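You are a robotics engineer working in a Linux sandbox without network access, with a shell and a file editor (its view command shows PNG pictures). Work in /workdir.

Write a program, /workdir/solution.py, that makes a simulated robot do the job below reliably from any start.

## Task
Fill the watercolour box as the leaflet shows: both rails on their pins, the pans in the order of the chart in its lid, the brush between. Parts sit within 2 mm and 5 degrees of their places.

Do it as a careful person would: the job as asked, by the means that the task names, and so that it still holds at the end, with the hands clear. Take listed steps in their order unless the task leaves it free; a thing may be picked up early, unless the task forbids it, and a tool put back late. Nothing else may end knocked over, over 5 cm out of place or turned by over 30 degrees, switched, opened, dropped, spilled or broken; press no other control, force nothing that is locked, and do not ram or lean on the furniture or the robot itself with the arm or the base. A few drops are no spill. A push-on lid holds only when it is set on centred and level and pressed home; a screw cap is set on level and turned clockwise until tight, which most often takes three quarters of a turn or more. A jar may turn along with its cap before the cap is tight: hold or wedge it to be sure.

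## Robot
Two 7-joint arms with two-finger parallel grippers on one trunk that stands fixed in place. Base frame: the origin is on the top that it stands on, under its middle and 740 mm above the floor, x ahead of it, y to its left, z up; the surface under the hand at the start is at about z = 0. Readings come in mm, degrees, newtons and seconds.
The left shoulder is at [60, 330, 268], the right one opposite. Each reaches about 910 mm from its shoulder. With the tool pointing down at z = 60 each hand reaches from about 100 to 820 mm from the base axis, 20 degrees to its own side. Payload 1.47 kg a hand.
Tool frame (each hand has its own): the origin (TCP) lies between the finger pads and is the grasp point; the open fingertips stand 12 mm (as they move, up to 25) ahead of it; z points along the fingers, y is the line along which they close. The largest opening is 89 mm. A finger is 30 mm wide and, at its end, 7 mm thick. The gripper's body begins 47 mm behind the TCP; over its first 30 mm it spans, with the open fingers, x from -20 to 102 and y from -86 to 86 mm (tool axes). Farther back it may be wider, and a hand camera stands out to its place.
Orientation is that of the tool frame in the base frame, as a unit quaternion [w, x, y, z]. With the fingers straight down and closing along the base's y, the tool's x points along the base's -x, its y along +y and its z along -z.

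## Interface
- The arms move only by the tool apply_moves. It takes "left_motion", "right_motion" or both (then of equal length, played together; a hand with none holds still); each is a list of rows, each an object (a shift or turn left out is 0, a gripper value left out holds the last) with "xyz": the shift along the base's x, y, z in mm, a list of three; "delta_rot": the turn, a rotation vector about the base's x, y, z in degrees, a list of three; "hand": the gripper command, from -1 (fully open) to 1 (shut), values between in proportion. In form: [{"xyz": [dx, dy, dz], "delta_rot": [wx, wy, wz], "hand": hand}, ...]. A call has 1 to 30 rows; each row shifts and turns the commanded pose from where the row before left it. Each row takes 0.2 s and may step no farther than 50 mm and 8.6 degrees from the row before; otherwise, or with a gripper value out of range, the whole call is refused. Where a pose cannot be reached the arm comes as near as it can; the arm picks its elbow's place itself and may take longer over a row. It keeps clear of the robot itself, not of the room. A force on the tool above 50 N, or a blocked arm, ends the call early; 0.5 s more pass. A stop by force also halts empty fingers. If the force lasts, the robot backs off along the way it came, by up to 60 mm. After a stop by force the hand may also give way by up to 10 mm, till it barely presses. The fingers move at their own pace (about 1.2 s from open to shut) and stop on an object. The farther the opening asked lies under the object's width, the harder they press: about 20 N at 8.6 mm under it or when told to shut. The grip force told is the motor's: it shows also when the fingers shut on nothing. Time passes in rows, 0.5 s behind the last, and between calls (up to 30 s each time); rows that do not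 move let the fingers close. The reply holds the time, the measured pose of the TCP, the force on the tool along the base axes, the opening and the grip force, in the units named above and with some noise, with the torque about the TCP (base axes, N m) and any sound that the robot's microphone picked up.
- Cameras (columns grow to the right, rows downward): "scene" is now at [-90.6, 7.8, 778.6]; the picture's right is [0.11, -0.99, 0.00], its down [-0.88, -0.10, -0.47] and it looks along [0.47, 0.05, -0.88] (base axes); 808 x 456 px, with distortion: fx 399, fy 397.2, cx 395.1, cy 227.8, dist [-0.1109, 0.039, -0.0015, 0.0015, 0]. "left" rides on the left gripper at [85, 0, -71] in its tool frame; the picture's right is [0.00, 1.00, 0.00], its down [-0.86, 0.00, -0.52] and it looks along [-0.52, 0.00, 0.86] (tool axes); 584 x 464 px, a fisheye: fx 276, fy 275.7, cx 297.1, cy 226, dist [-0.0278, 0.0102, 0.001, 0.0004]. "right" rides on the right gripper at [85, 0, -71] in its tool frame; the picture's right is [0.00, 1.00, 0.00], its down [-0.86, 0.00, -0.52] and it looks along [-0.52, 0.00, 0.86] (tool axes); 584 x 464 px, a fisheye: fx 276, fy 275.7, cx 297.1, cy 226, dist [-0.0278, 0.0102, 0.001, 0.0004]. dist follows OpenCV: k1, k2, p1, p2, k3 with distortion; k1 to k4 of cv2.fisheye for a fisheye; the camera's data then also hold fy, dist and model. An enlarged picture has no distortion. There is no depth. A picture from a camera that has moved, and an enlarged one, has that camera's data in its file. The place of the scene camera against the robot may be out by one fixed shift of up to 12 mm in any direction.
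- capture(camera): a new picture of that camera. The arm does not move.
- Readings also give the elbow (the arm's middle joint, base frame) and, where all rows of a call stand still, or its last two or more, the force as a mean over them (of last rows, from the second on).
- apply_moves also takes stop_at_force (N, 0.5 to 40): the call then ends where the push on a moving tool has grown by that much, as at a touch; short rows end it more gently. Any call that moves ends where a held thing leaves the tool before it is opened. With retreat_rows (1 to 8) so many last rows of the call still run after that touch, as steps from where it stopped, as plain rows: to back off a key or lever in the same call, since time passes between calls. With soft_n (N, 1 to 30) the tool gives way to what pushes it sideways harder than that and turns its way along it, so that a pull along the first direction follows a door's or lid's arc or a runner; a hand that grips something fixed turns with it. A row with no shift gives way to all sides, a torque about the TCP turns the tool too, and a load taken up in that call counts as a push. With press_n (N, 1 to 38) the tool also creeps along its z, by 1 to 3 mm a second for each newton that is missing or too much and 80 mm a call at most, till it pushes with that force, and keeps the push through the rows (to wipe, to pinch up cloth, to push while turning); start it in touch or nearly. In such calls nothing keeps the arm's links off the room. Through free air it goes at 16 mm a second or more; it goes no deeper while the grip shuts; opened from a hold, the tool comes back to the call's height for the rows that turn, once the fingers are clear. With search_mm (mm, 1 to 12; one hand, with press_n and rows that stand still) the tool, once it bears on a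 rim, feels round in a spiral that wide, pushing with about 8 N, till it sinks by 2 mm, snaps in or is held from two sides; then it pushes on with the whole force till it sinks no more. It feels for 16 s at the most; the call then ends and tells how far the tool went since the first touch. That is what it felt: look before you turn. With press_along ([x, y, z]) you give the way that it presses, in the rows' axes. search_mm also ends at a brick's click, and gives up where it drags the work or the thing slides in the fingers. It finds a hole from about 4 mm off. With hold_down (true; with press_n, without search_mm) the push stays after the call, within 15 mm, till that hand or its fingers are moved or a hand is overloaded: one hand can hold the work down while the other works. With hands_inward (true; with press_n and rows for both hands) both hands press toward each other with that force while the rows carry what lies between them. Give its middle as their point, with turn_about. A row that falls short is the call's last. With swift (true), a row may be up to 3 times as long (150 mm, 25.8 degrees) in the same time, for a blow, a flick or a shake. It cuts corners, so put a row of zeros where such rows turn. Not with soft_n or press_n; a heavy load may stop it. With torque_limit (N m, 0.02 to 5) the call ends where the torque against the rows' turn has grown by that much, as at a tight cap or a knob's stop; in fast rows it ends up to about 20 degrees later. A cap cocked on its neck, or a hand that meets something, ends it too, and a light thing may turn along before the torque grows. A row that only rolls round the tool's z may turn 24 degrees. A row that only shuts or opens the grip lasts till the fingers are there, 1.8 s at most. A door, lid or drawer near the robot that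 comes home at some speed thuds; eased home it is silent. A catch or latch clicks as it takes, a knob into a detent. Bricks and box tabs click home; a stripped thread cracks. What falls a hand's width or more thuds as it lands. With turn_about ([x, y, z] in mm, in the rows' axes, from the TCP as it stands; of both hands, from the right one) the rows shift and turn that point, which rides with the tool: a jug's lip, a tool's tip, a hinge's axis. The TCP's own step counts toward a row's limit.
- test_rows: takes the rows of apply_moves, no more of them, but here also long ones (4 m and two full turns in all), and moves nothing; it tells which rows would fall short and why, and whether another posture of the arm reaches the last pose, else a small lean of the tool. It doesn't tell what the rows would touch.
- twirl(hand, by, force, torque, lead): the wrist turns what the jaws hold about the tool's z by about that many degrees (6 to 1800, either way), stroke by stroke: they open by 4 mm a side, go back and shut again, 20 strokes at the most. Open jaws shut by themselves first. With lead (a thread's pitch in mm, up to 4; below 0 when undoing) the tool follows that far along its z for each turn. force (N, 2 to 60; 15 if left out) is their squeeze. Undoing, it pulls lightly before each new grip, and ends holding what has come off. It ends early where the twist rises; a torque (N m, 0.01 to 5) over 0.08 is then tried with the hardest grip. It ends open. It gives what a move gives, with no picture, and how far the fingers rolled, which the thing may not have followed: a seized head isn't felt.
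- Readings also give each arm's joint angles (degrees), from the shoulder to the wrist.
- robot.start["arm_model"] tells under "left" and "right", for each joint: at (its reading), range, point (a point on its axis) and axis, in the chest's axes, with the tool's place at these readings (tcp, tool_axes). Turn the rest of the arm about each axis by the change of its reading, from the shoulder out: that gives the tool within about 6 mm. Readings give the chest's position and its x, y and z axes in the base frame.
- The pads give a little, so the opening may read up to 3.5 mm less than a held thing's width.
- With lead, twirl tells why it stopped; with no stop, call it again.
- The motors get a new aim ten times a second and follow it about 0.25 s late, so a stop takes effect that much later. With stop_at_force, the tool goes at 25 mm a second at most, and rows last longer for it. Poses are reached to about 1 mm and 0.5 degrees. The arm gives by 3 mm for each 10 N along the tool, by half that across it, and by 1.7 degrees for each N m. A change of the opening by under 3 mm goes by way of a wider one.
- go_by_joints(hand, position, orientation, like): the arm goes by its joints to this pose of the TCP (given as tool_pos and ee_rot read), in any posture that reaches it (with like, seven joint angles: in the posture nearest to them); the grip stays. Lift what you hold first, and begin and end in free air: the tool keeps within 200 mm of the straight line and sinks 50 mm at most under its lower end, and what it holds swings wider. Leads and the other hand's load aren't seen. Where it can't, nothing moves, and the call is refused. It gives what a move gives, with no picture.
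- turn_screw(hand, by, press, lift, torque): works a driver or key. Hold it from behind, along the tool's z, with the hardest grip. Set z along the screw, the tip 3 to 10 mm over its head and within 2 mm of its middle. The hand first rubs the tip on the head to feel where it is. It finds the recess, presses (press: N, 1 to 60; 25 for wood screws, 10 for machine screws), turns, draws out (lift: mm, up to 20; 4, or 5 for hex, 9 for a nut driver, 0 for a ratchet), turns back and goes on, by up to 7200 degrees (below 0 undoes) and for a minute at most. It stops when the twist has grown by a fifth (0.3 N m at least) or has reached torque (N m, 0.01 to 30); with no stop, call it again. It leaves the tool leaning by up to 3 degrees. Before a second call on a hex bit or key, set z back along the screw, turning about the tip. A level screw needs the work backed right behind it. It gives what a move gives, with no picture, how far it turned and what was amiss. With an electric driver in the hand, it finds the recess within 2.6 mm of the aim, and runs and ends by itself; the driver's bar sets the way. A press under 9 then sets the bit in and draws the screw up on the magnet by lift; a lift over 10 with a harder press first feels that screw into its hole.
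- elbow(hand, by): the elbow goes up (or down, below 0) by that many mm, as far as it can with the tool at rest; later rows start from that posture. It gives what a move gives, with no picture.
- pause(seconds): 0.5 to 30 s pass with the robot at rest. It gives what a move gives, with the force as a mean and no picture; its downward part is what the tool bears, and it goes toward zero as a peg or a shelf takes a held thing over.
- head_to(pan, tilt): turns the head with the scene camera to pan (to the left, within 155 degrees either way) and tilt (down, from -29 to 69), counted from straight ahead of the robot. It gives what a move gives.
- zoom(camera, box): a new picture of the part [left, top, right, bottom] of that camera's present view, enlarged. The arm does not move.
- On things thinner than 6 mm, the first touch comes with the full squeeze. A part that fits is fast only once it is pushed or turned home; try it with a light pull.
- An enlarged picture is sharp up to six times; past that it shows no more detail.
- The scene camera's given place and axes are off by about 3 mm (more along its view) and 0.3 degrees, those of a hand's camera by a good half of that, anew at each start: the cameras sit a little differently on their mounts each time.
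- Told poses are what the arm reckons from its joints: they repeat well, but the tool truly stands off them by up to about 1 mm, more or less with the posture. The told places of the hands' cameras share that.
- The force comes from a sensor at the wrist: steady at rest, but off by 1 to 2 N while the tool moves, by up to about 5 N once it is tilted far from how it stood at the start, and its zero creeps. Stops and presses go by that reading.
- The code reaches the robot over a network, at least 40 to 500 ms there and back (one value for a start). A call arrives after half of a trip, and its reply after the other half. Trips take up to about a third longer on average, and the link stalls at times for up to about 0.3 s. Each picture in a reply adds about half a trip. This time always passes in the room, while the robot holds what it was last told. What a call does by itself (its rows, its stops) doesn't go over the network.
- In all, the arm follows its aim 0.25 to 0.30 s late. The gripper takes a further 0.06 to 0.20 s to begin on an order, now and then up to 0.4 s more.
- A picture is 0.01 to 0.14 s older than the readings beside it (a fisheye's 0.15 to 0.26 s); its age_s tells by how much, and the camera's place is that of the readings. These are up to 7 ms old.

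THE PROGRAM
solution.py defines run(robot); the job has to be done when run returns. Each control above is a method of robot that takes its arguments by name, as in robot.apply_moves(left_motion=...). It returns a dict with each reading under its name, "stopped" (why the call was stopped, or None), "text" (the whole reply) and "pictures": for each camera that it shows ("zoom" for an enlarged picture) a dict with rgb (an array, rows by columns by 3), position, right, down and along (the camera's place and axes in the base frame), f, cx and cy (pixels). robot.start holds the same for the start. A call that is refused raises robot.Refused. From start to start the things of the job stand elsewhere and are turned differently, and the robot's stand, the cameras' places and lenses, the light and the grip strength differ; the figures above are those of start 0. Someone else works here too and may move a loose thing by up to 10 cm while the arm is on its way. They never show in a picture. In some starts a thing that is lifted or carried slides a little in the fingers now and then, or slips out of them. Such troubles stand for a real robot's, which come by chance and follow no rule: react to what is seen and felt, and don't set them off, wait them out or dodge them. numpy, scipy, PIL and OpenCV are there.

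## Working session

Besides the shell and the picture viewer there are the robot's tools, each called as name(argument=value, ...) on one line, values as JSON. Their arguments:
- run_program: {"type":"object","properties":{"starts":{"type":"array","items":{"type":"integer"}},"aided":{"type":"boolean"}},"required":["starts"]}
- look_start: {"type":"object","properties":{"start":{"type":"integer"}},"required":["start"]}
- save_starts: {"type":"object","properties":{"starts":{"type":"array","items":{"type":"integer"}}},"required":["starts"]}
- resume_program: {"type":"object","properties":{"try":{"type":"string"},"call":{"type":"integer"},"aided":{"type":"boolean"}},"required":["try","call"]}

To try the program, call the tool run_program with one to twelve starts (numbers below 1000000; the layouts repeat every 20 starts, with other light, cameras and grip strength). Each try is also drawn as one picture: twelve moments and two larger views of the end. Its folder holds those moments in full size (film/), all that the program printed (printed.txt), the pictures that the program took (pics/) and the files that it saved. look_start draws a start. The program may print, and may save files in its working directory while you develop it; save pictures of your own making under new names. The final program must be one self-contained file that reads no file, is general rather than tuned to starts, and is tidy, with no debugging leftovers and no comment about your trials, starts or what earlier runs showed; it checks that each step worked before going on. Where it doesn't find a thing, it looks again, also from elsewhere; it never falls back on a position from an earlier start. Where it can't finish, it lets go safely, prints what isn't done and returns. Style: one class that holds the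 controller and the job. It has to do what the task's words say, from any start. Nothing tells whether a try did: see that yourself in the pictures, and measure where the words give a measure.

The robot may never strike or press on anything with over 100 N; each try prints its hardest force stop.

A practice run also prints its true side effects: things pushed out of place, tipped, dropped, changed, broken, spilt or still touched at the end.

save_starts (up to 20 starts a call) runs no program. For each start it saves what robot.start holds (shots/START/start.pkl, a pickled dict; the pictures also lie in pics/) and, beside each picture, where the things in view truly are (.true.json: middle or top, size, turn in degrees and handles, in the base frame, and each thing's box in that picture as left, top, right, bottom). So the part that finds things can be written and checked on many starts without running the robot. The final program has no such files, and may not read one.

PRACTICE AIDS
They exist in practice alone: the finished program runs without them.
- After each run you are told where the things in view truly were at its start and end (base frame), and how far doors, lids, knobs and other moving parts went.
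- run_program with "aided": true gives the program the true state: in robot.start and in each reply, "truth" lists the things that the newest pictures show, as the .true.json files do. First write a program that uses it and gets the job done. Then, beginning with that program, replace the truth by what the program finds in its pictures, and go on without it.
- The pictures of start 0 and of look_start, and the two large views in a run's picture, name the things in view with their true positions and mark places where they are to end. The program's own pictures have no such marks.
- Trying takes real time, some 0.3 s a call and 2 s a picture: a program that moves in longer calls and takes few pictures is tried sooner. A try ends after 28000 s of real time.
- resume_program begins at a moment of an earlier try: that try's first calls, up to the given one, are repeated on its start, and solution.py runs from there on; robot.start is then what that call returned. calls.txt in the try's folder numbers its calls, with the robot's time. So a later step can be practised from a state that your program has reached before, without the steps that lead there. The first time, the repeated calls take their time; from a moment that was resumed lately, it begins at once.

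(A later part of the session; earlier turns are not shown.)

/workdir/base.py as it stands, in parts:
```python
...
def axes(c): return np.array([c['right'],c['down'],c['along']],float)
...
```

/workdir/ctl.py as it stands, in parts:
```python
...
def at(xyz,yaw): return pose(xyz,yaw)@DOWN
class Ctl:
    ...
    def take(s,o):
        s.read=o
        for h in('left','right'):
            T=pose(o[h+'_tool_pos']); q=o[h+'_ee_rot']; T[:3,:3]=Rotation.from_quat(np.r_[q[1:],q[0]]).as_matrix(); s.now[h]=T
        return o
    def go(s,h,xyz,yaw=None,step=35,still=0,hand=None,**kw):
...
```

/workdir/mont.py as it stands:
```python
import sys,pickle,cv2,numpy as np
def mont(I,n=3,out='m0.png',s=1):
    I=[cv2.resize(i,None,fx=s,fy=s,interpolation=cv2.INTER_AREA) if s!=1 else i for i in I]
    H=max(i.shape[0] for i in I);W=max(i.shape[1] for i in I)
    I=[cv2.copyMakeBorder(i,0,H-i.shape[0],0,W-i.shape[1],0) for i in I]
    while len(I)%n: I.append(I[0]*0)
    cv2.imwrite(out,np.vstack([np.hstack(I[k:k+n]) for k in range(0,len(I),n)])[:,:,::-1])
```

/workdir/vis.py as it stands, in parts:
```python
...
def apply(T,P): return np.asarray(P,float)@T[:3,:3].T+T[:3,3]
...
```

View /workdir/m0.png

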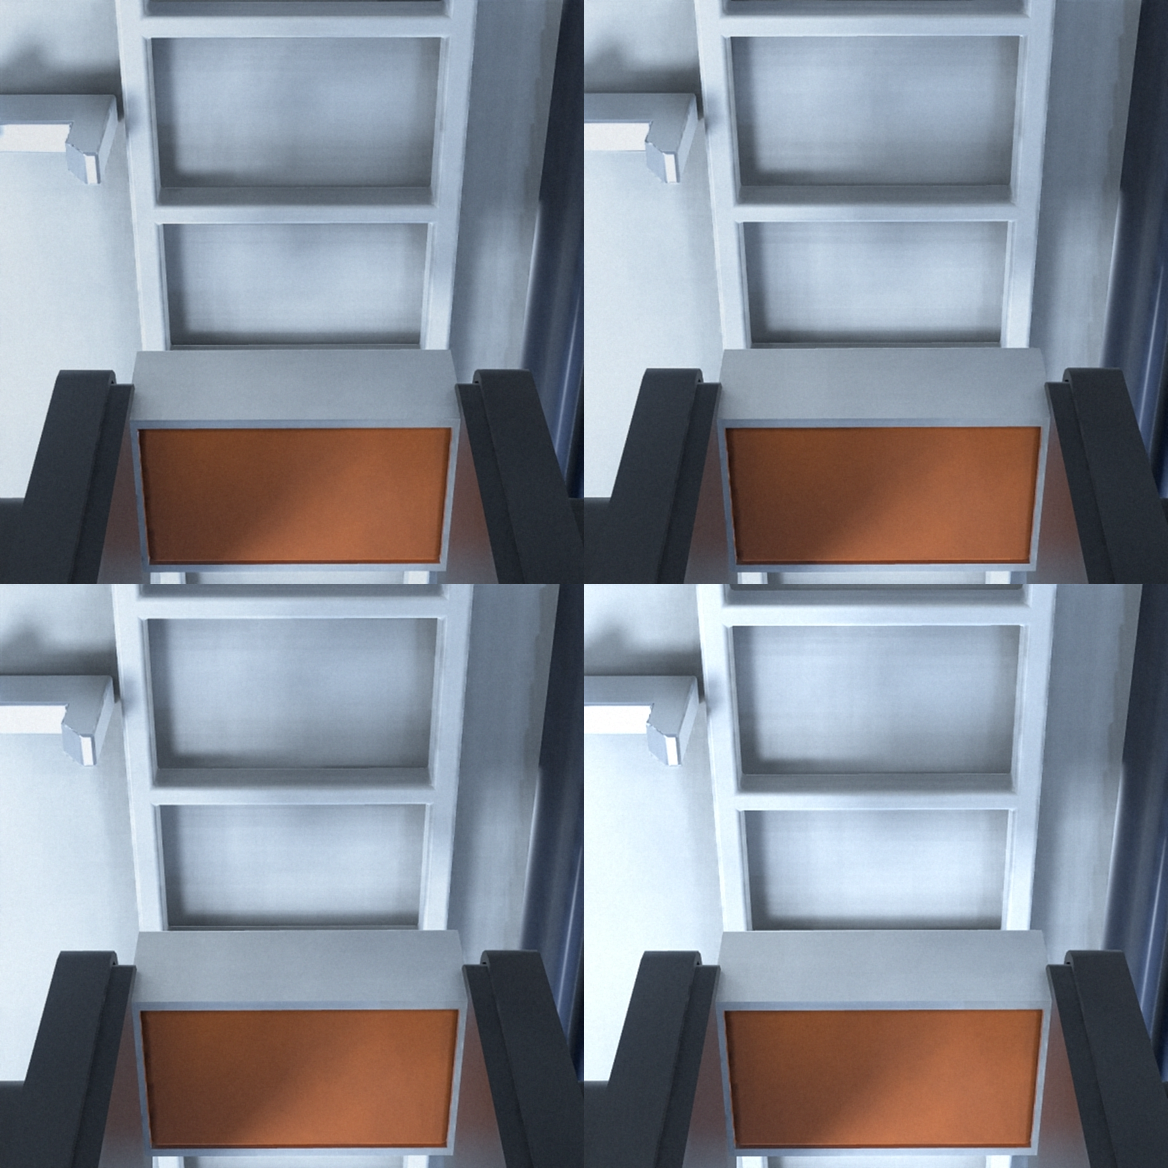

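```bash
cd /workdir && python3 - <<'E'
import json,numpy as np
D=[]
for s in range(20):
    d=json.load(open(f'shots/{s}/pics/000_scene.true.json'))['things']
    for t in d:
        x,y=t['centre'][:2]
        if 'paint' in t['name'] and (x<185 or (y>170 and x<260) or y>318): D.append((s,t['name'].split()[0],x,y,t['yaw']))
print(len(D))
open('exp3.py','w').write('D=%r\n'%D+'''
import time
def run(robot):
    np.set_printoptions(precision=1,suppress=True,linewidth=170)
    c=Ctl(robot)
    for h,sg,xyz,yaw in (('left',1,[380,440,280],-150),('right',-1,[380,-400,280],-150)):
        c.go(h,xyz,0); az=np.degrees(np.arctan2(xyz[1]-sg*330,xyz[0]-60)); q=Rotation.from_matrix(at(xyz,yaw)[:3,:3]).as_quat()
        like=[-sg*az,-10,0,95,0,75,sg*(180-az+yaw)]
        o=c.take(robot.go_by_joints(hand=h,position=xyz,orientation=list(np.r_[q[3],q[:3]]),like=like)); c.cmd[h]=at(xyz,yaw); c.yaw[h]=yaw
        print(h,like,o[h+'_joint angles'],o[h+'_elbow'],o['text'][:300])
    o=robot.capture(camera='scene'); n=0; res=[]
    for s,name,x,y,yaw in D:
        out=[]
        for h,sg in (('left',1),('right',-1)):
            az=np.degrees(np.arctan2(y-sg*330,x-60)); r=np.hypot(y-sg*330,x-60)
            for k in (0,180):
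                Y=(yaw+k-az)%360-360+az
                if r<170 or r>760: out.append('-'); continue
                p0=c.cmd[h][:3,3]; p1=np.array([x,y,130.]); d=Y-c.yaw[h]
                rows=[dict(xyz=list((p1-p0)/4),delta_rot=[0,0,d/4])]*4+[dict(xyz=[0,0,-50])]*2
                t=time.time(); o=robot.test_rows(**{h+'_motion':rows}); txt=o['text']
                bad=[v for k2,v in o.items() if 'short' in k2]
                res.append((s,name,x,y,h,Y,az,r,txt))
                if n<3: print({k2:v for k2,v in o.items()}); n+=1
    pickle.dump(res,open('res.pkl','wb'))
''')
E
cat vis.py ctl.py exp3.py > solution.py
```

```text
82
```

run_program(starts=[5], aided=true)

```text
start 5: the program ran to its end; ended at 81 s after 289 calls; force stops 0; side effects: none; picture: runs/011_start5/film.png
truly, at the start (base frame, mm): watercolour box middle [247.0, 24.0, 10.0], turned -88.0 degrees; pan rail middle [439.0, 259.0, 4.0], turned -87.0 degrees; pan rail middle [444.0, -174.0, 4.0], turned -88.0 degrees; yellow paint pan middle [281.0, 317.0, 7.0], turned -86.0 degrees; orange paint pan middle [371.0, -98.0, 7.0], turned -93.0 degrees; red paint pan middle [280.0, -139.0, 7.0], turned -92.0 degrees; pink paint pan middle [160.0, 177.0, 7.0], turned -125.0 degrees; purple paint pan middle [326.0, 262.0, 7.0], turned -61.0 degrees; blue paint pan middle [142.0, 15.0, 7.0], turned -86.0 degrees; teal paint pan middle [191.0, -112.0, 7.0], turned -78.0 degrees; green paint pan middle [360.0, 196.0, 7.0], turned -137.0 degrees; beige paint pan middle [254.0, 220.0, 7.0], turned -118.0 degrees; brown paint pan middle [296.0, -100.0, 7.0], turned -93.0 degrees; grey paint pan middle [99.0, 218.0, 7.0], turned -124.0 degrees; black paint pan middle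 [378.0, -139.0, 7.0], turned -79.0 degrees; travel brush middle [497.0, 244.0, 17.0], turned -83.0 degrees
truly, at the end (base frame, mm): watercolour box middle [247.0, 24.0, 10.0], turned -88.0 degrees; pan rail middle [439.0, 259.0, 4.0], turned -87.0 degrees; pan rail middle [444.0, -174.0, 4.0], turned -88.0 degrees; yellow paint pan middle [281.0, 317.0, 7.0], turned -86.0 degrees; orange paint pan middle [371.0, -98.0, 7.0], turned -93.0 degrees; red paint pan middle [280.0, -139.0, 7.0], turned -92.0 degrees; pink paint pan middle [160.0, 177.0, 7.0], turned -125.0 degrees; purple paint pan middle [326.0, 262.0, 7.0], turned -61.0 degrees; blue paint pan middle [142.0, 15.0, 7.0], turned -86.0 degrees; teal paint pan middle [191.0, -112.0, 7.0], turned -78.0 degrees; green paint pan middle [360.0, 196.0, 7.0], turned -137.0 degrees; beige paint pan middle [254.0, 220.0, 7.0], turned -118.0 degrees; brown paint pan middle [296.0, -100.0, 7.0], turned -93.0 degrees; grey paint pan middle [99.0, 218.0, 7.0], turned -124.0 degrees; black paint pan middle [378.0, -139.0, 7.0], turned -79.0 degrees; travel brush middle [497.0, 244.0, 17.0], turned -83.0 degrees
, 13.0]}, {'name': 'travel brush', 'centre': [497.0, 244.0, 17.0], 'size': [172.0, 9.0, 9.0], 'yaw': -83.0, 'tilt': 0, 'foot_top_z': [12.0, 21.0]}], 'pictures': {}}
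{'stopped': None, 'text': 'every row is in reach', 'every row is in reach': '', 'truth': [{'name': 'watercolour box', 'centre': [247.0, 24.0, 10.0], 'size': [190.0, 134.0, 20.0], 'yaw': -88.0, 'tilt': 0, 'foot_top_z': [0.0, 20.0]}, {'name': 'pan rail', 'centre': [439.0, 259.0, 4.0], 'size': [172.0, 39.0, 8.0], 'yaw': -87.0, 'tilt': 0, 'foot_top_z': [0.0, 8.0]}, {'name': 'pan rail', 'centre': [444.0, -174.0, 4.0], 'size': [172.0, 39.0, 8.0], 'yaw': -88.0, 'tilt': 0, 'foot_top_z': [0.0, 8.0]}, {'name': 'yellow paint pan', 'centre': [281.0, 317.0, 7.0], 'size': [20.0, 32.0, 13.0], 'yaw': -86.0, 'tilt': 0, 'foot_top_z': [0.0, 13.0]}, {'name': 'orange paint pan', 'centre': [371.0, -98.0, 7.0], 'size': [20.0, 32.0, 13.0], 'yaw': -93.0, 'tilt': 0, 'foot_top_z': [0.0, 13.0]}, {'name': 'red paint pan', 'centre': [280.0, -139.0, 7.0], 'size': [20.0, 32.0, 13.0], 'yaw': -92.0, 'tilt': 0, 'foot_top_z': [0.0, 13.0]}, {'name': 'pink paint pan', 'centre': [160.0, 177.0, 7.0], 'size': [20.0, 32.0, 13.0], 'yaw': -125.0, 'tilt': 0, 'foot_top_z': [0.0, 13.0]}, {'name': 'purple paint pan', 'centre': [326.0, 262.0, 7.0], 'size': [20.0, 32.0, 13.0], 'yaw': -61.0, 'tilt': 0, 'foot_top_z': [0.0, 13.0]}, {'name': 'blue paint pan', 'centre': [142.0, 15.0, 7.0], 'size': [20.0, 32.0, 13.0], 'yaw': -86.0, 'tilt': 0, 'foot_top_z': [0.0, 13.0]}, {'name': 'teal paint pan', 'centre': [191.0, -112.0, 7.0], 'size': [20.0, 32.0, 13.0], 'yaw': -78.0, 'tilt': 0, 'foot_top_z': [0.0, 13.0]}, {'name': 'green paint pan', 'centre': [360.0, 196.0, 7.0], 'size': [20.0, 32.0, 13.0], 'yaw': -137.0, 'tilt': 0, 'foot_top_z': [0.0, 13.0]}, {'name': 'beige paint pan', 'centre': [254.0, 220.0, 7.0], 'size': [20.0, 32.0, 13.0], 'yaw': -118.0, 'tilt': 0, 'foot_top_z': [0.0, 13.0]}, {'name': 'brown paint pan', 'centre': [296.0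, -100.0, 7.0], 'size': [20.0, 32.0, 13.0], 'yaw': -93.0, 'tilt': 0, 'foot_top_z': [0.0, 13.0]}, {'name': 'grey paint pan', 'centre': [99.0, 218.0, 7.0], 'size': [20.0, 32.0, 13.0], 'yaw': -124.0, 'tilt': 0, 'foot_top_z': [0.0, 13.0]}, {'name': 'black paint pan', 'centre': [378.0, -139.0, 7.0], 'size': [20.0, 32.0, 13.0], 'yaw': -79.0, 'tilt': 0, 'foot_top_z': [0.0, 13.0]}, {'name': 'travel brush', 'centre': [497.0, 244.0, 17.0], 'size': [172.0, 9.0, 9.0], 'yaw': -83.0, 'tilt': 0, 'foot_top_z': [12.0, 21.0]}], 'pictures': {}}
```

```bash
cd /workdir && head -c 1500 runs/011_start5/printed.txt | cut -c1-420; python3 - <<'E'
import pickle,collections,re
R=pickle.load(open('runs/011_start5/res.pkl','rb'))
G=collections.OrderedDict()
for s,name,x,y,h,Y,az,r,txt in R: G.setdefault((s,name,x,y),[]).append((h,Y,az,r,txt))
n=0
for k,v in G.items():
    ok=[t[4].startswith('every') for t in v]
    if sum(ok)<2: print(k,' | '.join(f"{h[0]} rel{az-Y:.0f} r{r:.0f} {'OK' if o else 'x'}" for (h,Y,az,r,t),o in zip(v,ok)))
T=collections.Counter(re.sub(r'[-\d.]+','#',r[-1]) for r in R)
for t,n in T.most_common(8): print(n,t[:400])
import numpy as np
for h in ('left','right'):
    print(h,'fail',sorted((int(r[7]),int(r[6]-r[5])) for r in R if r[4]==h and not r[-1].startswith('every')))
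    print(h,'min ok r',sorted(int(r[7]) for r in R if r[4]==h and r[-1].startswith('every'))[:6],sorted(int(r[7]) for r in R if r[4]==h and r[-1].startswith('every'))[-6:])
E
```

```text
left [np.float64(-18.970407808486545), -10, 0, 95, 0, 75, np.float64(11.029592191513444)] [-23.9, -27.4, 4.1, 134.3, 2.0, 73.1, 9.4] [-19.0, 291.1, 552.1] time_s: 6.0
left_tool_pos: [379.7, 440.1, 279.7]
left_ee_rot: [0.0, 0.965, 0.261, 0.0]
left_ft_force: [-0.1, 0.0, -0.1]
left_moment: [0.0, -0.03, 0.0]
left_opening: 88.8
left_grip_force: 0.1
left_joint angles: [-23.9, -27.4, 4.1, 134.3, 2.0, 73.1, 9.4]
left_elbow: [-19.0, 291.1, 552.1]
right_tool_po
right [np.float64(-12.339087278326195), -10, 0, 95, 0, 75, np.float64(-42.33908727832619)] [25.5, -34.9, -29.9, 135.2, -17.0, 76.7, -25.7] [-45.9, -409.9, 534.1] time_s: 12.7
left_tool_pos: [380.1, 439.8, 280.0]
left_ee_rot: [0.0, 0.966, 0.26, 0.0]
left_ft_force: [-0.2, 0.1, 0.1]
left_moment: [-0.02, -0.04, 0.0]
left_opening: 88.8
left_grip_force: 0.0
left_joint angles: [-23.9, -27.4, 4.1, 134.3, 2.0, 73.1, 9.3]
left_elbow: [-19.0, 291.1, 552.1]
right_tool_p
{'stopped': None, 'text': 'every row is in reach', 'every row is in reach': '', 'truth': [{'name': 'watercolour box', 'centre': [247.0, 24.0, 10.0], 'size': [190.0, 134.0, 20.0], 'yaw': -88.0, 'tilt': 0, 'foot_top_z': [0.0, 20.0]}, {'name': 'pan rail', 'centre': [439.0, 259.0, 4.0], 'size': [172.0, 39.0, 8.0], 'yaw': -87.0, 'tilt': 0, 'foot_top_z': [0.0, 8.0]}, {'name': 'pan rail', 'centre': [444.0, -174.0, 4.0], 'si
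(1, 'beige', 184.0, 225.0) r rel159 r569 x | r rel339 r569 x
(1, 'grey', 120.0, 216.0) r rel205 r549 x | r rel25 r549 x
(2, 'grey', 147.0, 272.0) r rel148 r608 x | r rel328 r608 x
(3, 'grey', 163.0, 229.0) r rel197 r568 x | r rel17 r568 x
(5, 'grey', 99.0, 218.0) r rel210 r549 x | r rel30 r549 x
(6, 'yellow', 164.0, 200.0) r rel299 r540 x | r rel119 r540 x
(6, 'grey', 175.0, 275.0) r rel209 r616 x | r rel29 r616 x
(7, 'grey', 126.0, 268.0) r rel139 r602 x | r rel319 r602 x
(9, 'grey', 118.0, 206.0) r rel156 r539 x | r rel336 r539 x
(10, 'pink', 174.0, 209.0) r rel173 r551 x | r rel353 r551 x
(10, 'grey', 162.0, 278.0) r rel166 r616 x | r rel346 r616 x
(11, 'grey', 139.0, 253.0) r rel162 r588 x | r rel342 r588 x
(12, 'pink', 129.0, 191.0) r rel183 r526 x | r rel3 r526 x
(13, 'pink', 163.0, 227.0) r rel167 r566 x | r rel347 r566 x
(14, 'yellow', 176.0, 260.0) r rel138 r601 x | r rel318 r601 x
(14, 'pink', 155.0, 186.0) l rel217 r173 x | l rel37 r173 x | r rel354 r525 x | r rel174 r525 x
(14, 'grey', 118.0, 247.0) r rel213 r580 x | r rel33 r580 x
(16, 'grey', 181.0, 218.0) r rel212 r561 x | r rel32 r561 x
(17, 'grey', 158.0, 212.0) r rel160 r551 x | r rel340 r551 x
(18, 'pink', 180.0, 217.0) r rel185 r560 x | r rel5 r560 x
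(19, 'pink', 137.0, 184.0) r rel187 r520 x | r rel7 r520 x
230 every row is in reach
25 right hand would fall short: row #, #, # (row #: the arm would meet the other arm; short by # mm and # degrees; no clear posture reaches the last pose from here; it does with the tool turned by [#, #, #] degrees about the base axes)
8 right hand would fall short: row #, #, # (row #: the arm would meet the other arm; short by # mm and # degrees; no clear posture reaches the last pose from here)
5 right hand would fall short: row #, #, # (row #: the arm would meet the other arm; short by # mm and # degrees; another posture of the arm reaches the last pose)
4 right hand would fall short: row # (row #: the arm would meet the other arm; short by # mm and # degrees; another posture of the arm reaches the last pose)
4 left hand would fall short: row # (row #: the arm would meet the robot's body; short by # mm and # degrees; another posture of the arm reaches the last pose)
3 left hand would fall short: row # (row #: joint #, # at its end (# is at the shoulder); short by # mm and # degrees; another posture of the arm reaches the last pose)
2 left hand would fall short: row # (row #: joint # at its end (# is at the shoulder); short by # mm and # degrees; another posture of the arm reaches the last pose)
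left fail [(170, 145), (170, 325), (171, 58), (171, 238), (172, 37), (172, 217), (179, 83), (182, 40), (182, 68)]
left min ok r [179, 182, 182, 193, 193, 193] [500, 500, 501, 501, 521, 521]
right fail [(193, 325), (483, 137), (516, 203), (519, 7), (519, 187), (524, 173), (524, 353), (525, 3), (525, 183), (539, 155), (539, 335), (540, 118), (540, 298), (549, 24), (549, 29), (549, 204), (549, 209), (550, 159), (550, 173), (550, 339), (550, 353), (560, 4), (560, 184), (561, 31), (561, 211), (566, 166), (566, 346), (568, 16), (568, 159), (568, 196), (568, 339), (579, 33), (579, 213), (588, 162), (588, 342), (601, 137), (601, 138), (601, 317), (601, 318), (608, 147), (608, 327), (615, 29), (615, 209), (616, 166), (616, 346)]
right min ok r [193, 208, 208, 208, 208, 222] [707, 707, 708, 708, 711, 711]
```

```bash
cd /workdir && python3 - <<'E'
import pickle,collections,re
R=pickle.load(open('runs/011_start5/res.pkl','rb'))
for s,name,x,y,h,Y,az,r,txt in R:
    if not txt.startswith('every') and 90<az-Y<270: print(x,y,h,int(Y),txt[28:].replace('the arm would meet','meets').replace('reaches the last pose','').replace('degrees about the base axes','').replace('it does with the tool turned by','tilt'))
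E
```

```text
184.0 225.0 right -81  row 4, 5, 6 (row 4: meets the other arm; short by 17.0 mm and 2.0 degrees; another posture of the arm )
120.0 216.0 right -120  row 4, 5, 6 (row 4: meets the other arm; short by 64.0 mm and 3.0 degrees; no clear posture  from here; tilt [8.0, 13.0, 0.0] )
147.0 272.0 right -65  row 4, 5, 6 (row 4: meets the other arm; short by 84.0 mm and 9.0 degrees; no clear posture  from here)
142.0 146.0 right -57  row 4 (row 4: meets the other arm; short by 30.0 mm and 5.0 degrees; another posture of the arm )
163.0 229.0 right -117  row 4, 5, 6 (row 4: meets the other arm; short by 41.0 mm and 2.0 degrees; no clear posture  from here; tilt [7.0, 13.0, 0.0] )
160.0 177.0 right -125  row 4, 5, 6 (row 4: meets the other arm; short by 6.0 mm and 0.0 degrees; another posture of the arm )
99.0 218.0 right -124  row 4, 5, 6 (row 4: meets the other arm; short by 76.0 mm and 3.0 degrees; no clear posture  from here; tilt [15.0, 3.0, 0.0] )
164.0 200.0 right -40  row 4, 5, 6 (row 4: meets the other arm; short by 75.0 mm and 13.0 degrees; no clear posture  from here; tilt [-1.0, 15.0, 0.0] )
175.0 275.0 right -130  row 4, 5, 6 (row 4: meets the other arm; short by 56.0 mm and 1.0 degrees; no clear posture  from here)
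202.0 234.0 left -273 row 6 (row 6: joint 4 at its end (1 is at the shoulder); short by 9.0 mm and 0.0 degrees; another posture of the arm )
126.0 268.0 right -55  row 4, 5, 6 (row 4: meets the other arm; short by 155.0 mm and 20.0 degrees; no clear posture  from here)
118.0 206.0 right -72  row 4, 5, 6 (row 4: meets the other arm; short by 100.0 mm and 12.0 degrees; no clear posture  from here; tilt [14.0, 27.0, 0.0] )
174.0 209.0 right -95  row 4, 5, 6 (row 4: meets the other arm; short by 18.0 mm and 2.0 degrees; another posture of the arm )
162.0 278.0 right -85  row 4, 5, 6 (row 4: meets the other arm; short by 82.0 mm and 7.0 degrees; no clear posture  from here)
139.0 253.0 right -80  row 4, 5, 6 (row 4: meets the other arm; short by 76.0 mm and 7.0 degrees; no clear posture  from here; tilt [-5.0, 30.0, 0.0] )
230.0 321.0 left -149 row 6 (row 6: joint 2, 4 at its end (1 is at the shoulder); short by 11.0 mm and 0.0 degrees; another posture of the arm )
129.0 191.0 right -101  row 4, 5, 6 (row 4: meets the other arm; short by 30.0 mm and 2.0 degrees; no clear posture  from here; tilt [3.0, 15.0, 0.0] )
163.0 227.0 right -87  row 4, 5, 6 (row 4: meets the other arm; short by 41.0 mm and 4.0 degrees; no clear posture  from here; tilt [-1.0, 15.0, 0.0] )
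176.0 260.0 right -59  row 4, 5, 6 (row 4: meets the other arm; short by 44.0 mm and 6.0 degrees; no clear posture  from here; tilt [4.0, 15.0, 0.0] )
155.0 186.0 left -274 row 6 (row 6: meets the robot's body; short by 3.0 mm and 0.0 degrees; another posture of the arm )
155.0 186.0 right -94  row 4, 5 (row 4: meets the other arm; short by 10.0 mm and 1.0 degrees; no clear posture  from here; tilt [1.0, 15.0, 0.0] )
118.0 247.0 right -129  row 4, 5, 6 (row 4: meets the other arm; short by 100.0 mm and 3.0 degrees; no clear posture  from here)
181.0 218.0 right -134  row 4, 5, 6 (row 4: meets the other arm; short by 12.0 mm and 0.0 degrees; another posture of the arm )
158.0 212.0 right -80  row 4, 5, 6 (row 4: meets the other arm; short by 27.0 mm and 3.0 degrees; no clear posture  from here; tilt [-3.0, 15.0, 0.0] )
180.0 217.0 right -106  row 4, 5, 6 (row 4: meets the other arm; short by 14.0 mm and 1.0 degrees; another posture of the arm )
137.0 184.0 right -105  row 4, 5, 6 (row 4: meets the other arm; short by 22.0 mm and 1.0 degrees; no clear posture  from here; tilt [4.0, 14.0, 0.0] )
```

View /workdir/runs/011_start5/film.png

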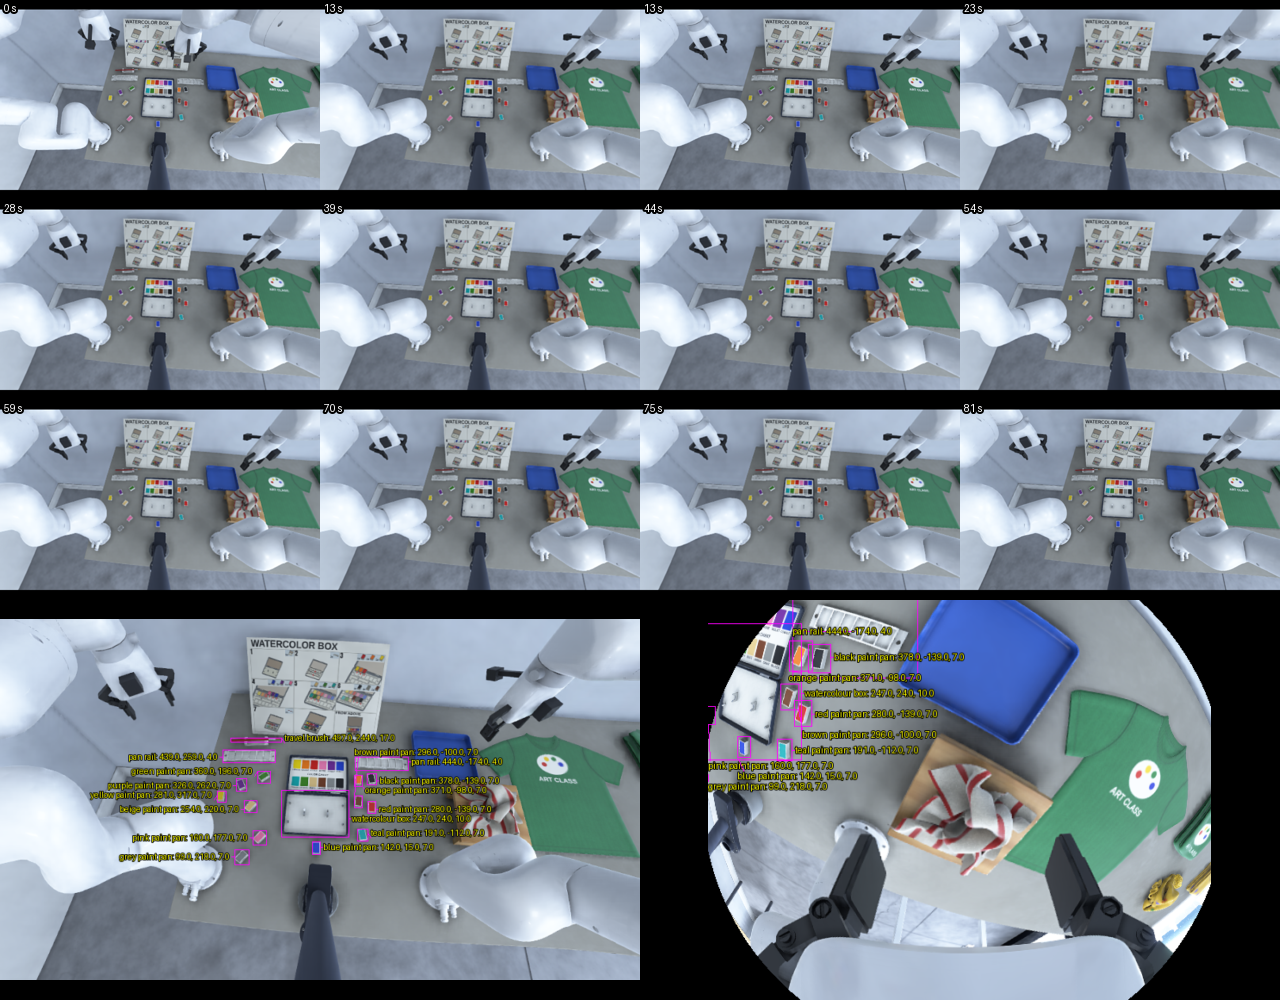

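```bash
cd /workdir && cat > exp3.py <<'E'
import time,re
H=[(184,225),(120,216),(147,272),(99,218),(175,275),(126,268),(118,247),(139,253),(176,260),(164,200)]
def run(robot):
    np.set_printoptions(precision=1,suppress=True,linewidth=170)
    c=Ctl(robot)
    def park(h,az,r,z,rel=150):
        sg=1 if h=='left' else -1; xyz=[60+r*np.cos(np.radians(az)),sg*330+r*np.sin(np.radians(az)),z]; yaw=az-rel
        q=Rotation.from_matrix(at(xyz,yaw)[:3,:3]).as_quat()
        like=[-sg*az,-25,0,130,0,75,sg*(180-az+yaw)]
        o=c.take(robot.go_by_joints(hand=h,position=xyz,orientation=list(np.r_[q[3],q[:3]]),like=like)); c.cmd[h]=at(xyz,yaw); c.yaw[h]=yaw
        print(h,az,r,z,o[h+'_joint angles'],o[h+'_elbow'])
    def test(h,p,Y,tilt=None,back=40):
        p0=c.cmd[h][:3,3]; d=Y-c.yaw[h]; R=Rotation.from_rotvec(np.zeros(3) if tilt is None else tilt,degrees=True)
        mid=np.array([300,100,130.]); p=np.array(p,float); p1=p+R.apply([0,0,back])
        rows=[dict(xyz=list((mid-p0)/3),delta_rot=[0,0,d/3])]*3+[dict(xyz=list((p1-mid)/3),delta_rot=list(R.as_rotvec(degrees=True)/3))]*3+[dict(xyz=list(p-p1))]
        t=robot.test_rows(**{h+'_motion':rows})['text']
        if t.startswith('every'): return '  ok  '
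        m=re.search(r'short by ([\d.]+)',t); k='a' if 'other arm' in t else 'b' if 'body' in t else 'j'
        return '%s%s%3d%s'%(re.search(r'row (\d)',t).group(1),k,float(m.group(1)),'*' if 'another posture' in t else ' ')
    c.go('right',[380,-330,280],0); c.go('left',[380,400,280],0)
    park('right',0,330,280)
    for az,r,z in ((20,450,280),(55,380,280),(90,330,280),(90,450,280),(125,380,280)):
        park('left',az,r,z); robot.capture(camera='scene')
        for Y in (-90,-170):
            print(' R',Y,' '.join(test('right',[*p,31],Y) for p in H))
        if az in (55,90) and r<400:
            for tl in (15,30,45):
                for ax in ((1,0,0),(0,1,0),(.707,.707,0)):
                    print(' R tilt',tl,ax,' '.join(test('right',[*p,31],-90+np.degrees(np.arctan2(ax[1],ax[0])),np.array(ax)*tl) for p in H))
    park('left',60,380,280); park('left',10,380,280)
    for tl in (0,15,30,45):
        for rel in (180,90,30):
            out=[]
            for p in H:
                az=np.arctan2(p[1]-330,p[0]-60); ax=np.array([-np.sin(az),np.cos(az),0])
                out.append(test('left',[*p,31],np.degrees(az)-rel,ax*tl))
            print(' L tilt',tl,rel,' '.join(out))
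E
cat vis.py ctl.py exp3.py > solution.py; python3 - <<'E'
import pickle,numpy as np,cv2,sys
sys.path.insert(0,'/workdir')
from mont import mont
mont([pickle.load(open(f'/workdir/shots/{s}/start.pkl','rb'))['pictures']['scene']['rgb'] for s in (1,7,8,9,13,16)],2,'/workdir/m0.png')
E
```

```text
(no output)
```

View /workdir/m0.png

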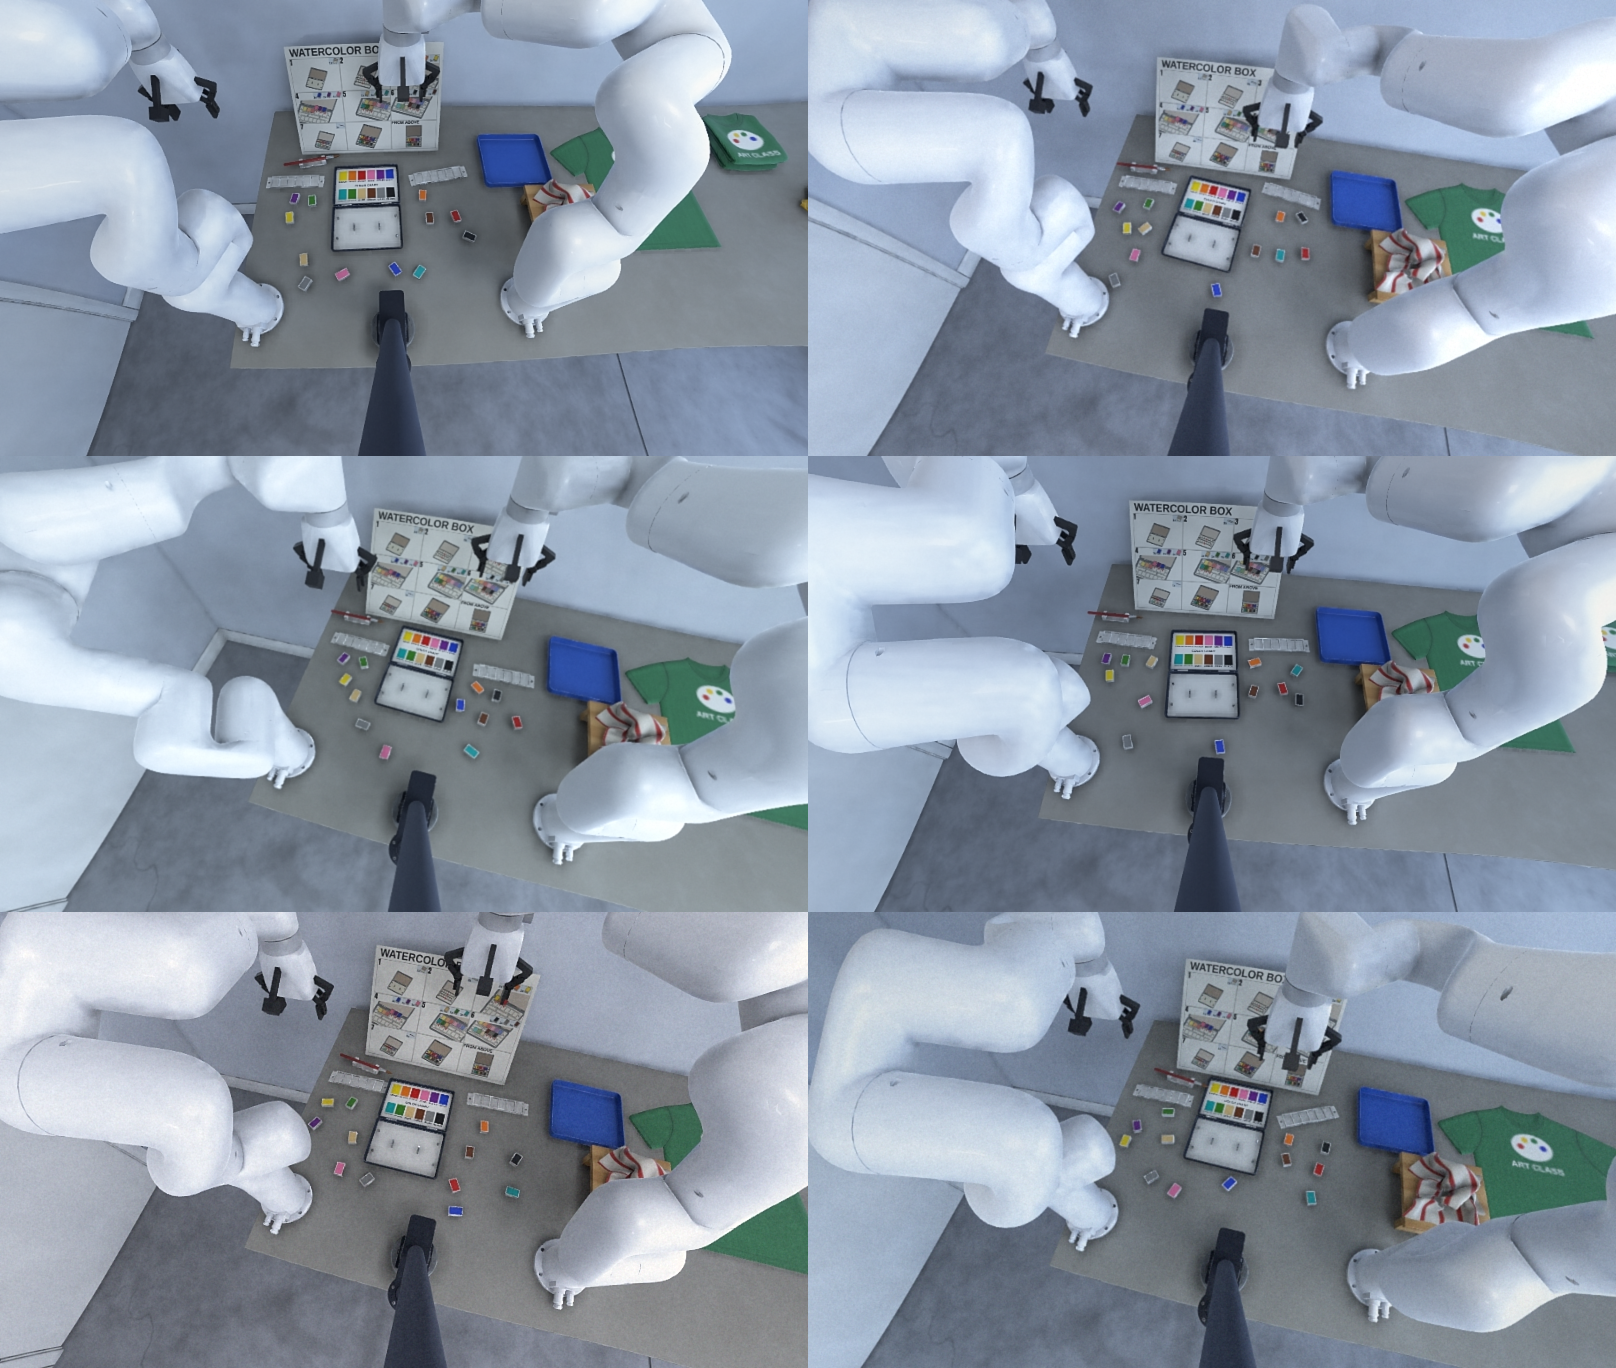

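```bash
cd /workdir && python3 - <<'E'
import pickle,numpy as np,cv2
from base import *
def g(s,u,z):
    c=pickle.load(open(f'shots/{s}/start.pkl','rb'))['pictures']['scene']
    K=np.array([[c['f'],0,c['cx']],[0,c['fy'],c['cy']],[0,0,1]]); e=np.array(c['position'])
    d=np.r_[cv2.undistortPoints(np.array([[u]],float),K,np.array(c['dist']))[0,0],1]@axes(c); return (e+d*(z-e[2])/d[2]).round()
print(g(8,(222,184),-740),g(8,(68,449),-740),g(1,(88,452),-740),g(1,(140,320),-740),g(13,(80,450),-740),g(16,(100,452),-740))
print('table',g(1,(232,368),0),g(1,(278,112),0),g(1,(600,106),0),g(8,(250,345),0),g(8,(366,96),0))
print('crate',g(16,(585,240),60),g(16,(590,320),0),g(16,(680,320),0),'tray',g(16,(552,170),20),g(16,(555,228),20))
E
```

```text
[ 727. 1314. -740.] [-664. 1278. -740.] [-388. 1319. -740.] [ 157. 1272. -740.] [-674. 1202. -740.] [-564. 1128. -740.]
table [-80. 384.   0.] [735. 373.   0.] [ 734. -773.    0.] [-82. 378.   0.] [817. 365.  -0.]
crate [ 365. -359.   60.] [ 184. -397.    0.] [ 231. -622.    0.] tray [ 607. -292.   20.] [ 409. -300.   20.]
```

run_program(starts=[5], aided=true)

```text
start 5: the program ran to its end; ended at 123 s after 415 calls; force stops 0; side effects: none; picture: runs/012_start5/film.png
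truly, at the start (base frame, mm): watercolour box middle [247.0, 24.0, 10.0], turned -88.0 degrees; pan rail middle [439.0, 259.0, 4.0], turned -87.0 degrees; pan rail middle [444.0, -174.0, 4.0], turned -88.0 degrees; yellow paint pan middle [281.0, 317.0, 7.0], turned -86.0 degrees; orange paint pan middle [371.0, -98.0, 7.0], turned -93.0 degrees; red paint pan middle [280.0, -139.0, 7.0], turned -92.0 degrees; pink paint pan middle [160.0, 177.0, 7.0], turned -125.0 degrees; purple paint pan middle [326.0, 262.0, 7.0], turned -61.0 degrees; blue paint pan middle [142.0, 15.0, 7.0], turned -86.0 degrees; teal paint pan middle [191.0, -112.0, 7.0], turned -78.0 degrees; green paint pan middle [360.0, 196.0, 7.0], turned -137.0 degrees; beige paint pan middle [254.0, 220.0, 7.0], turned -118.0 degrees; brown paint pan middle [296.0, -100.0, 7.0], turned -93.0 degrees; grey paint pan middle [99.0, 218.0, 7.0], turned -124.0 degrees; black paint pan middle [378.0, -139.0, 7.0], turned -79.0 degrees; travel brush middle [497.0, 244.0, 17.0], turned -83.0 degrees
truly, at the end (base frame, mm): watercolour box middle [247.0, 24.0, 10.0], turned -88.0 degrees; pan rail middle [439.0, 259.0, 4.0], turned -87.0 degrees; pan rail middle [444.0, -174.0, 4.0], turned -88.0 degrees; yellow paint pan middle [281.0, 317.0, 7.0], turned -86.0 degrees; orange paint pan middle [371.0, -98.0, 7.0], turned -93.0 degrees; red paint pan middle [280.0, -139.0, 7.0], turned -92.0 degrees; pink paint pan middle [160.0, 177.0, 7.0], turned -125.0 degrees; purple paint pan middle [326.0, 262.0, 7.0], turned -61.0 degrees; blue paint pan middle [142.0, 15.0, 7.0], turned -86.0 degrees; teal paint pan middle [191.0, -112.0, 7.0], turned -78.0 degrees; green paint pan middle [360.0, 196.0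, 7.0], turned -137.0 degrees; beige paint pan middle [254.0, 220.0, 7.0], turned -118.0 degrees; brown paint pan middle [296.0, -100.0, 7.0], turned -93.0 degrees; grey paint pan middle [99.0, 218.0, 7.0], turned -124.0 degrees; black paint pan middle [378.0, -139.0, 7.0], turned -79.0 degrees; travel brush middle [497.0, 244.0, 17.0], turned -83.0 degrees
a 22*
 R tilt 15 (1, 0, 0)   ok   7b 38  6a 32  6a 23  6a 12  6a 40  6b 25  6a  8    ok     ok  
 R tilt 15 (0, 1, 0)   ok   6a  6  6a 23  6a 35  6b  6  6a 40  6a 33  6a 14    ok     ok  
 R tilt 15 (0.707, 0.707, 0)   ok   6a 16  6a 42  6a 34  6b 13  6a 57  6a 47  6b 35  7b 41    ok  
 R tilt 30 (1, 0, 0)   ok     ok   6b  7    ok   7b 26  6a  7  7b 31  7b 17    ok     ok  
 R tilt 30 (0, 1, 0)   ok   7b  5  7b 32  6b  5    ok   6b 20  6b 15  7b 39    ok     ok  
 R tilt 30 (0.707, 0.707, 0)   ok     ok   7b 31    ok     ok   6a 11  7b 36  7b 16    ok     ok  
 R tilt 45 (1, 0, 0)   ok     ok   7b 38    ok   7b 19  7b 36  7b  6  7b 14    ok     ok  
 R tilt 45 (0, 1, 0)   ok     ok   7b 24  7b 38    ok   6b 11  6b  9  7b 28    ok     ok  
 R tilt 45 (0.707, 0.707, 0)   ok     ok     ok     ok     ok     ok     ok     ok     ok     ok  
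left 90 450 280 [-73.0, -5.6, -16.2, 114.4, -1.8, 71.0, 31.4] [52.2, 355.0, 564.9]
 R -90 6a  4  6a 32  6a 67  6a 45  6a 53  6a 77  6a 65  6a 55  6a 40    ok  
 R -170 6a 11  6a 32  6a 77  6a 46  6a 56  5a  4  6a 72  6a 66  6a 45    ok  
left 125 380 280 [-121.5, -18.8, -3.1, 127.3, -1.0, 71.6, 30.8] [80.8, 290.0, 562.1]
 R -90   ok   6b 26  6a 52  6b 45  6a 39  6a 57  6a 36  6a 36  6a 25    ok  
 R -170   ok   6b 20  6a 52  6b 38  6a 39  6a 58  6a 40  6a 37  6a 25*   ok  
left 60 380 280 [-58.9, -18.9, -0.9, 127.4, -0.4, 71.5, 30.5] [36.0, 291.8, 562.0]
left 10 380 280 [-15.7, -18.9, 5.0, 127.4, 1.7, 71.7, 28.6] [18.0, 313.0, 562.1]
 L tilt 0 180 7j 31* 6j 31* 6j 51  6j 44* 6j 32* 6j 62  6j 54  6j 45  6j 23* 7j 27*
 L tilt 0 90 7j 31  6j 31  6b 53  6j 44  6j 33  6b 66  6j 57  6j 47  6j 23  7j 27*
 L tilt 0 30 6j 25* 6j 51  6j 81  6j 60  6b 68  5j  6  6j 75  6j 71  6b 59  6j 19*
 L tilt 15 180   ok     ok   7b  6*   ok     ok   7b 40  7j  5* 7b  4*   ok     ok  
 L tilt 15 90   ok   7b 16  6b 29  6b  4  6b  5  6b 49  6b 27  6b 32  7b 35    ok  
 L tilt 15 30   ok     ok   6b 26  7b 37  7b 29  6b 36  6b 20  6b 23    ok     ok  
 L tilt 30 180   ok     ok     ok     ok     ok     ok     ok     ok     ok     ok  
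 L tilt 30 90   ok     ok   6b 11  7b 14  7b 19  6b 23  6b  9  7b 41    ok     ok  
 L tilt 30 30   ok     ok   7b 19    ok     ok   7b 39  7b 10    ok     ok     ok  
 L tilt 45 180   ok     ok     ok     ok     ok     ok     ok     ok     ok     ok  
 L tilt 45 90   ok     ok   7b 33    ok     ok   6b  8  7b 31  7b 21    ok     ok  
 L tilt 45 30   ok     ok     ok     ok     ok   7b 11    ok     ok     ok     ok
```

```bash
cd /workdir && head -n 22 runs/012_start5/printed.txt
```

```text
right 0 330 280 [2.7, -29.2, -2.1, 135.6, -1.3, 73.4, -28.8] [-37.0, -336.9, 549.0]
left 20 450 280 [2.3, -5.7, -21.3, 114.3, -2.2, 71.1, 32.0] [80.0, 348.1, 564.1]
 R -90   ok   6b 32  6a 31  6a 50  6b  8  6a 53  6a 54  6a 34  7b 16    ok  
 R -170   ok   6a 25  6b 25  6a 45    ok   6a 42  6a 40  6b 22    ok     ok  
left 55 380 280 [-53.1, -19.0, -1.7, 127.6, -0.5, 71.3, 30.2] [31.0, 294.1, 561.9]
 R -90 6a 20  6a 57  6a 80  6a 73  6a 62  5a 10  5a  4  6a 74  6a 48  6a 15 
 R -170 6a 20  6a 63  6a 80  6a 79  6a 57  5a 13  5a  9  6a 77  6a 48  6a 17 
 R tilt 15 (1, 0, 0)   ok   7b 40  6a 35  6b 16  6a 18  6a 42  6b 25  6a 11    ok     ok  
 R tilt 15 (0, 1, 0)   ok   6a 13  6a 27  6a 33  6b  3  6a 52  6a 43  6a 26    ok     ok  
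 R tilt 15 (0.707, 0.707, 0)   ok   6a 10  6b 36  6a 28  6b 13  6a 51  6b 41  6b 28  7b 41    ok  
 R tilt 30 (1, 0, 0)   ok     ok   6b  7    ok   7b 26  6b  7  7b 31  7b 17    ok     ok  
 R tilt 30 (0, 1, 0)   ok   7b  5  7b 32  6b  5    ok   6b 20  6b 15  7b 39    ok     ok  
 R tilt 30 (0.707, 0.707, 0)   ok     ok   7b 31    ok     ok   6a  4  7b 32  7b 16    ok     ok  
 R tilt 45 (1, 0, 0)   ok     ok   7b 38    ok   7b 19  7b 36  7b  6  7b 14    ok     ok  
 R tilt 45 (0, 1, 0)   ok     ok   7b 24  7b 38    ok   6b 11  6b  9  7b 28    ok     ok  
 R tilt 45 (0.707, 0.707, 0)   ok     ok     ok     ok     ok     ok     ok     ok     ok     ok  
left 90 330 280 [-87.3, -28.9, -1.9, 135.4, -1.0, 73.5, 31.4] [54.1, 234.9, 549.9]
 R -90 6a 29  6a 66  5a 10  6a 81  6a 67  5a 18  5a 11  5a  5  6a 57  6a 22*
 R -170 6a 28  6a 66  5a 10  6a 81  6a 67  5a 18  5a 11  5a  5  6a 57  6a 22*
 R tilt 15 (1, 0, 0)   ok   7b 38  6a 32  6a 23  6a 12  6a 40  6b 25  6a  8    ok     ok  
 R tilt 15 (0, 1, 0)   ok   6a  6  6a 23  6a 35  6b  6  6a 40  6a 33  6a 14    ok     ok  
 R tilt 15 (0.707, 0.707, 0)   ok   6a 16  6a 42  6a 34  6b 13  6a 57  6a 47  6b 35  7b 41    ok  
```

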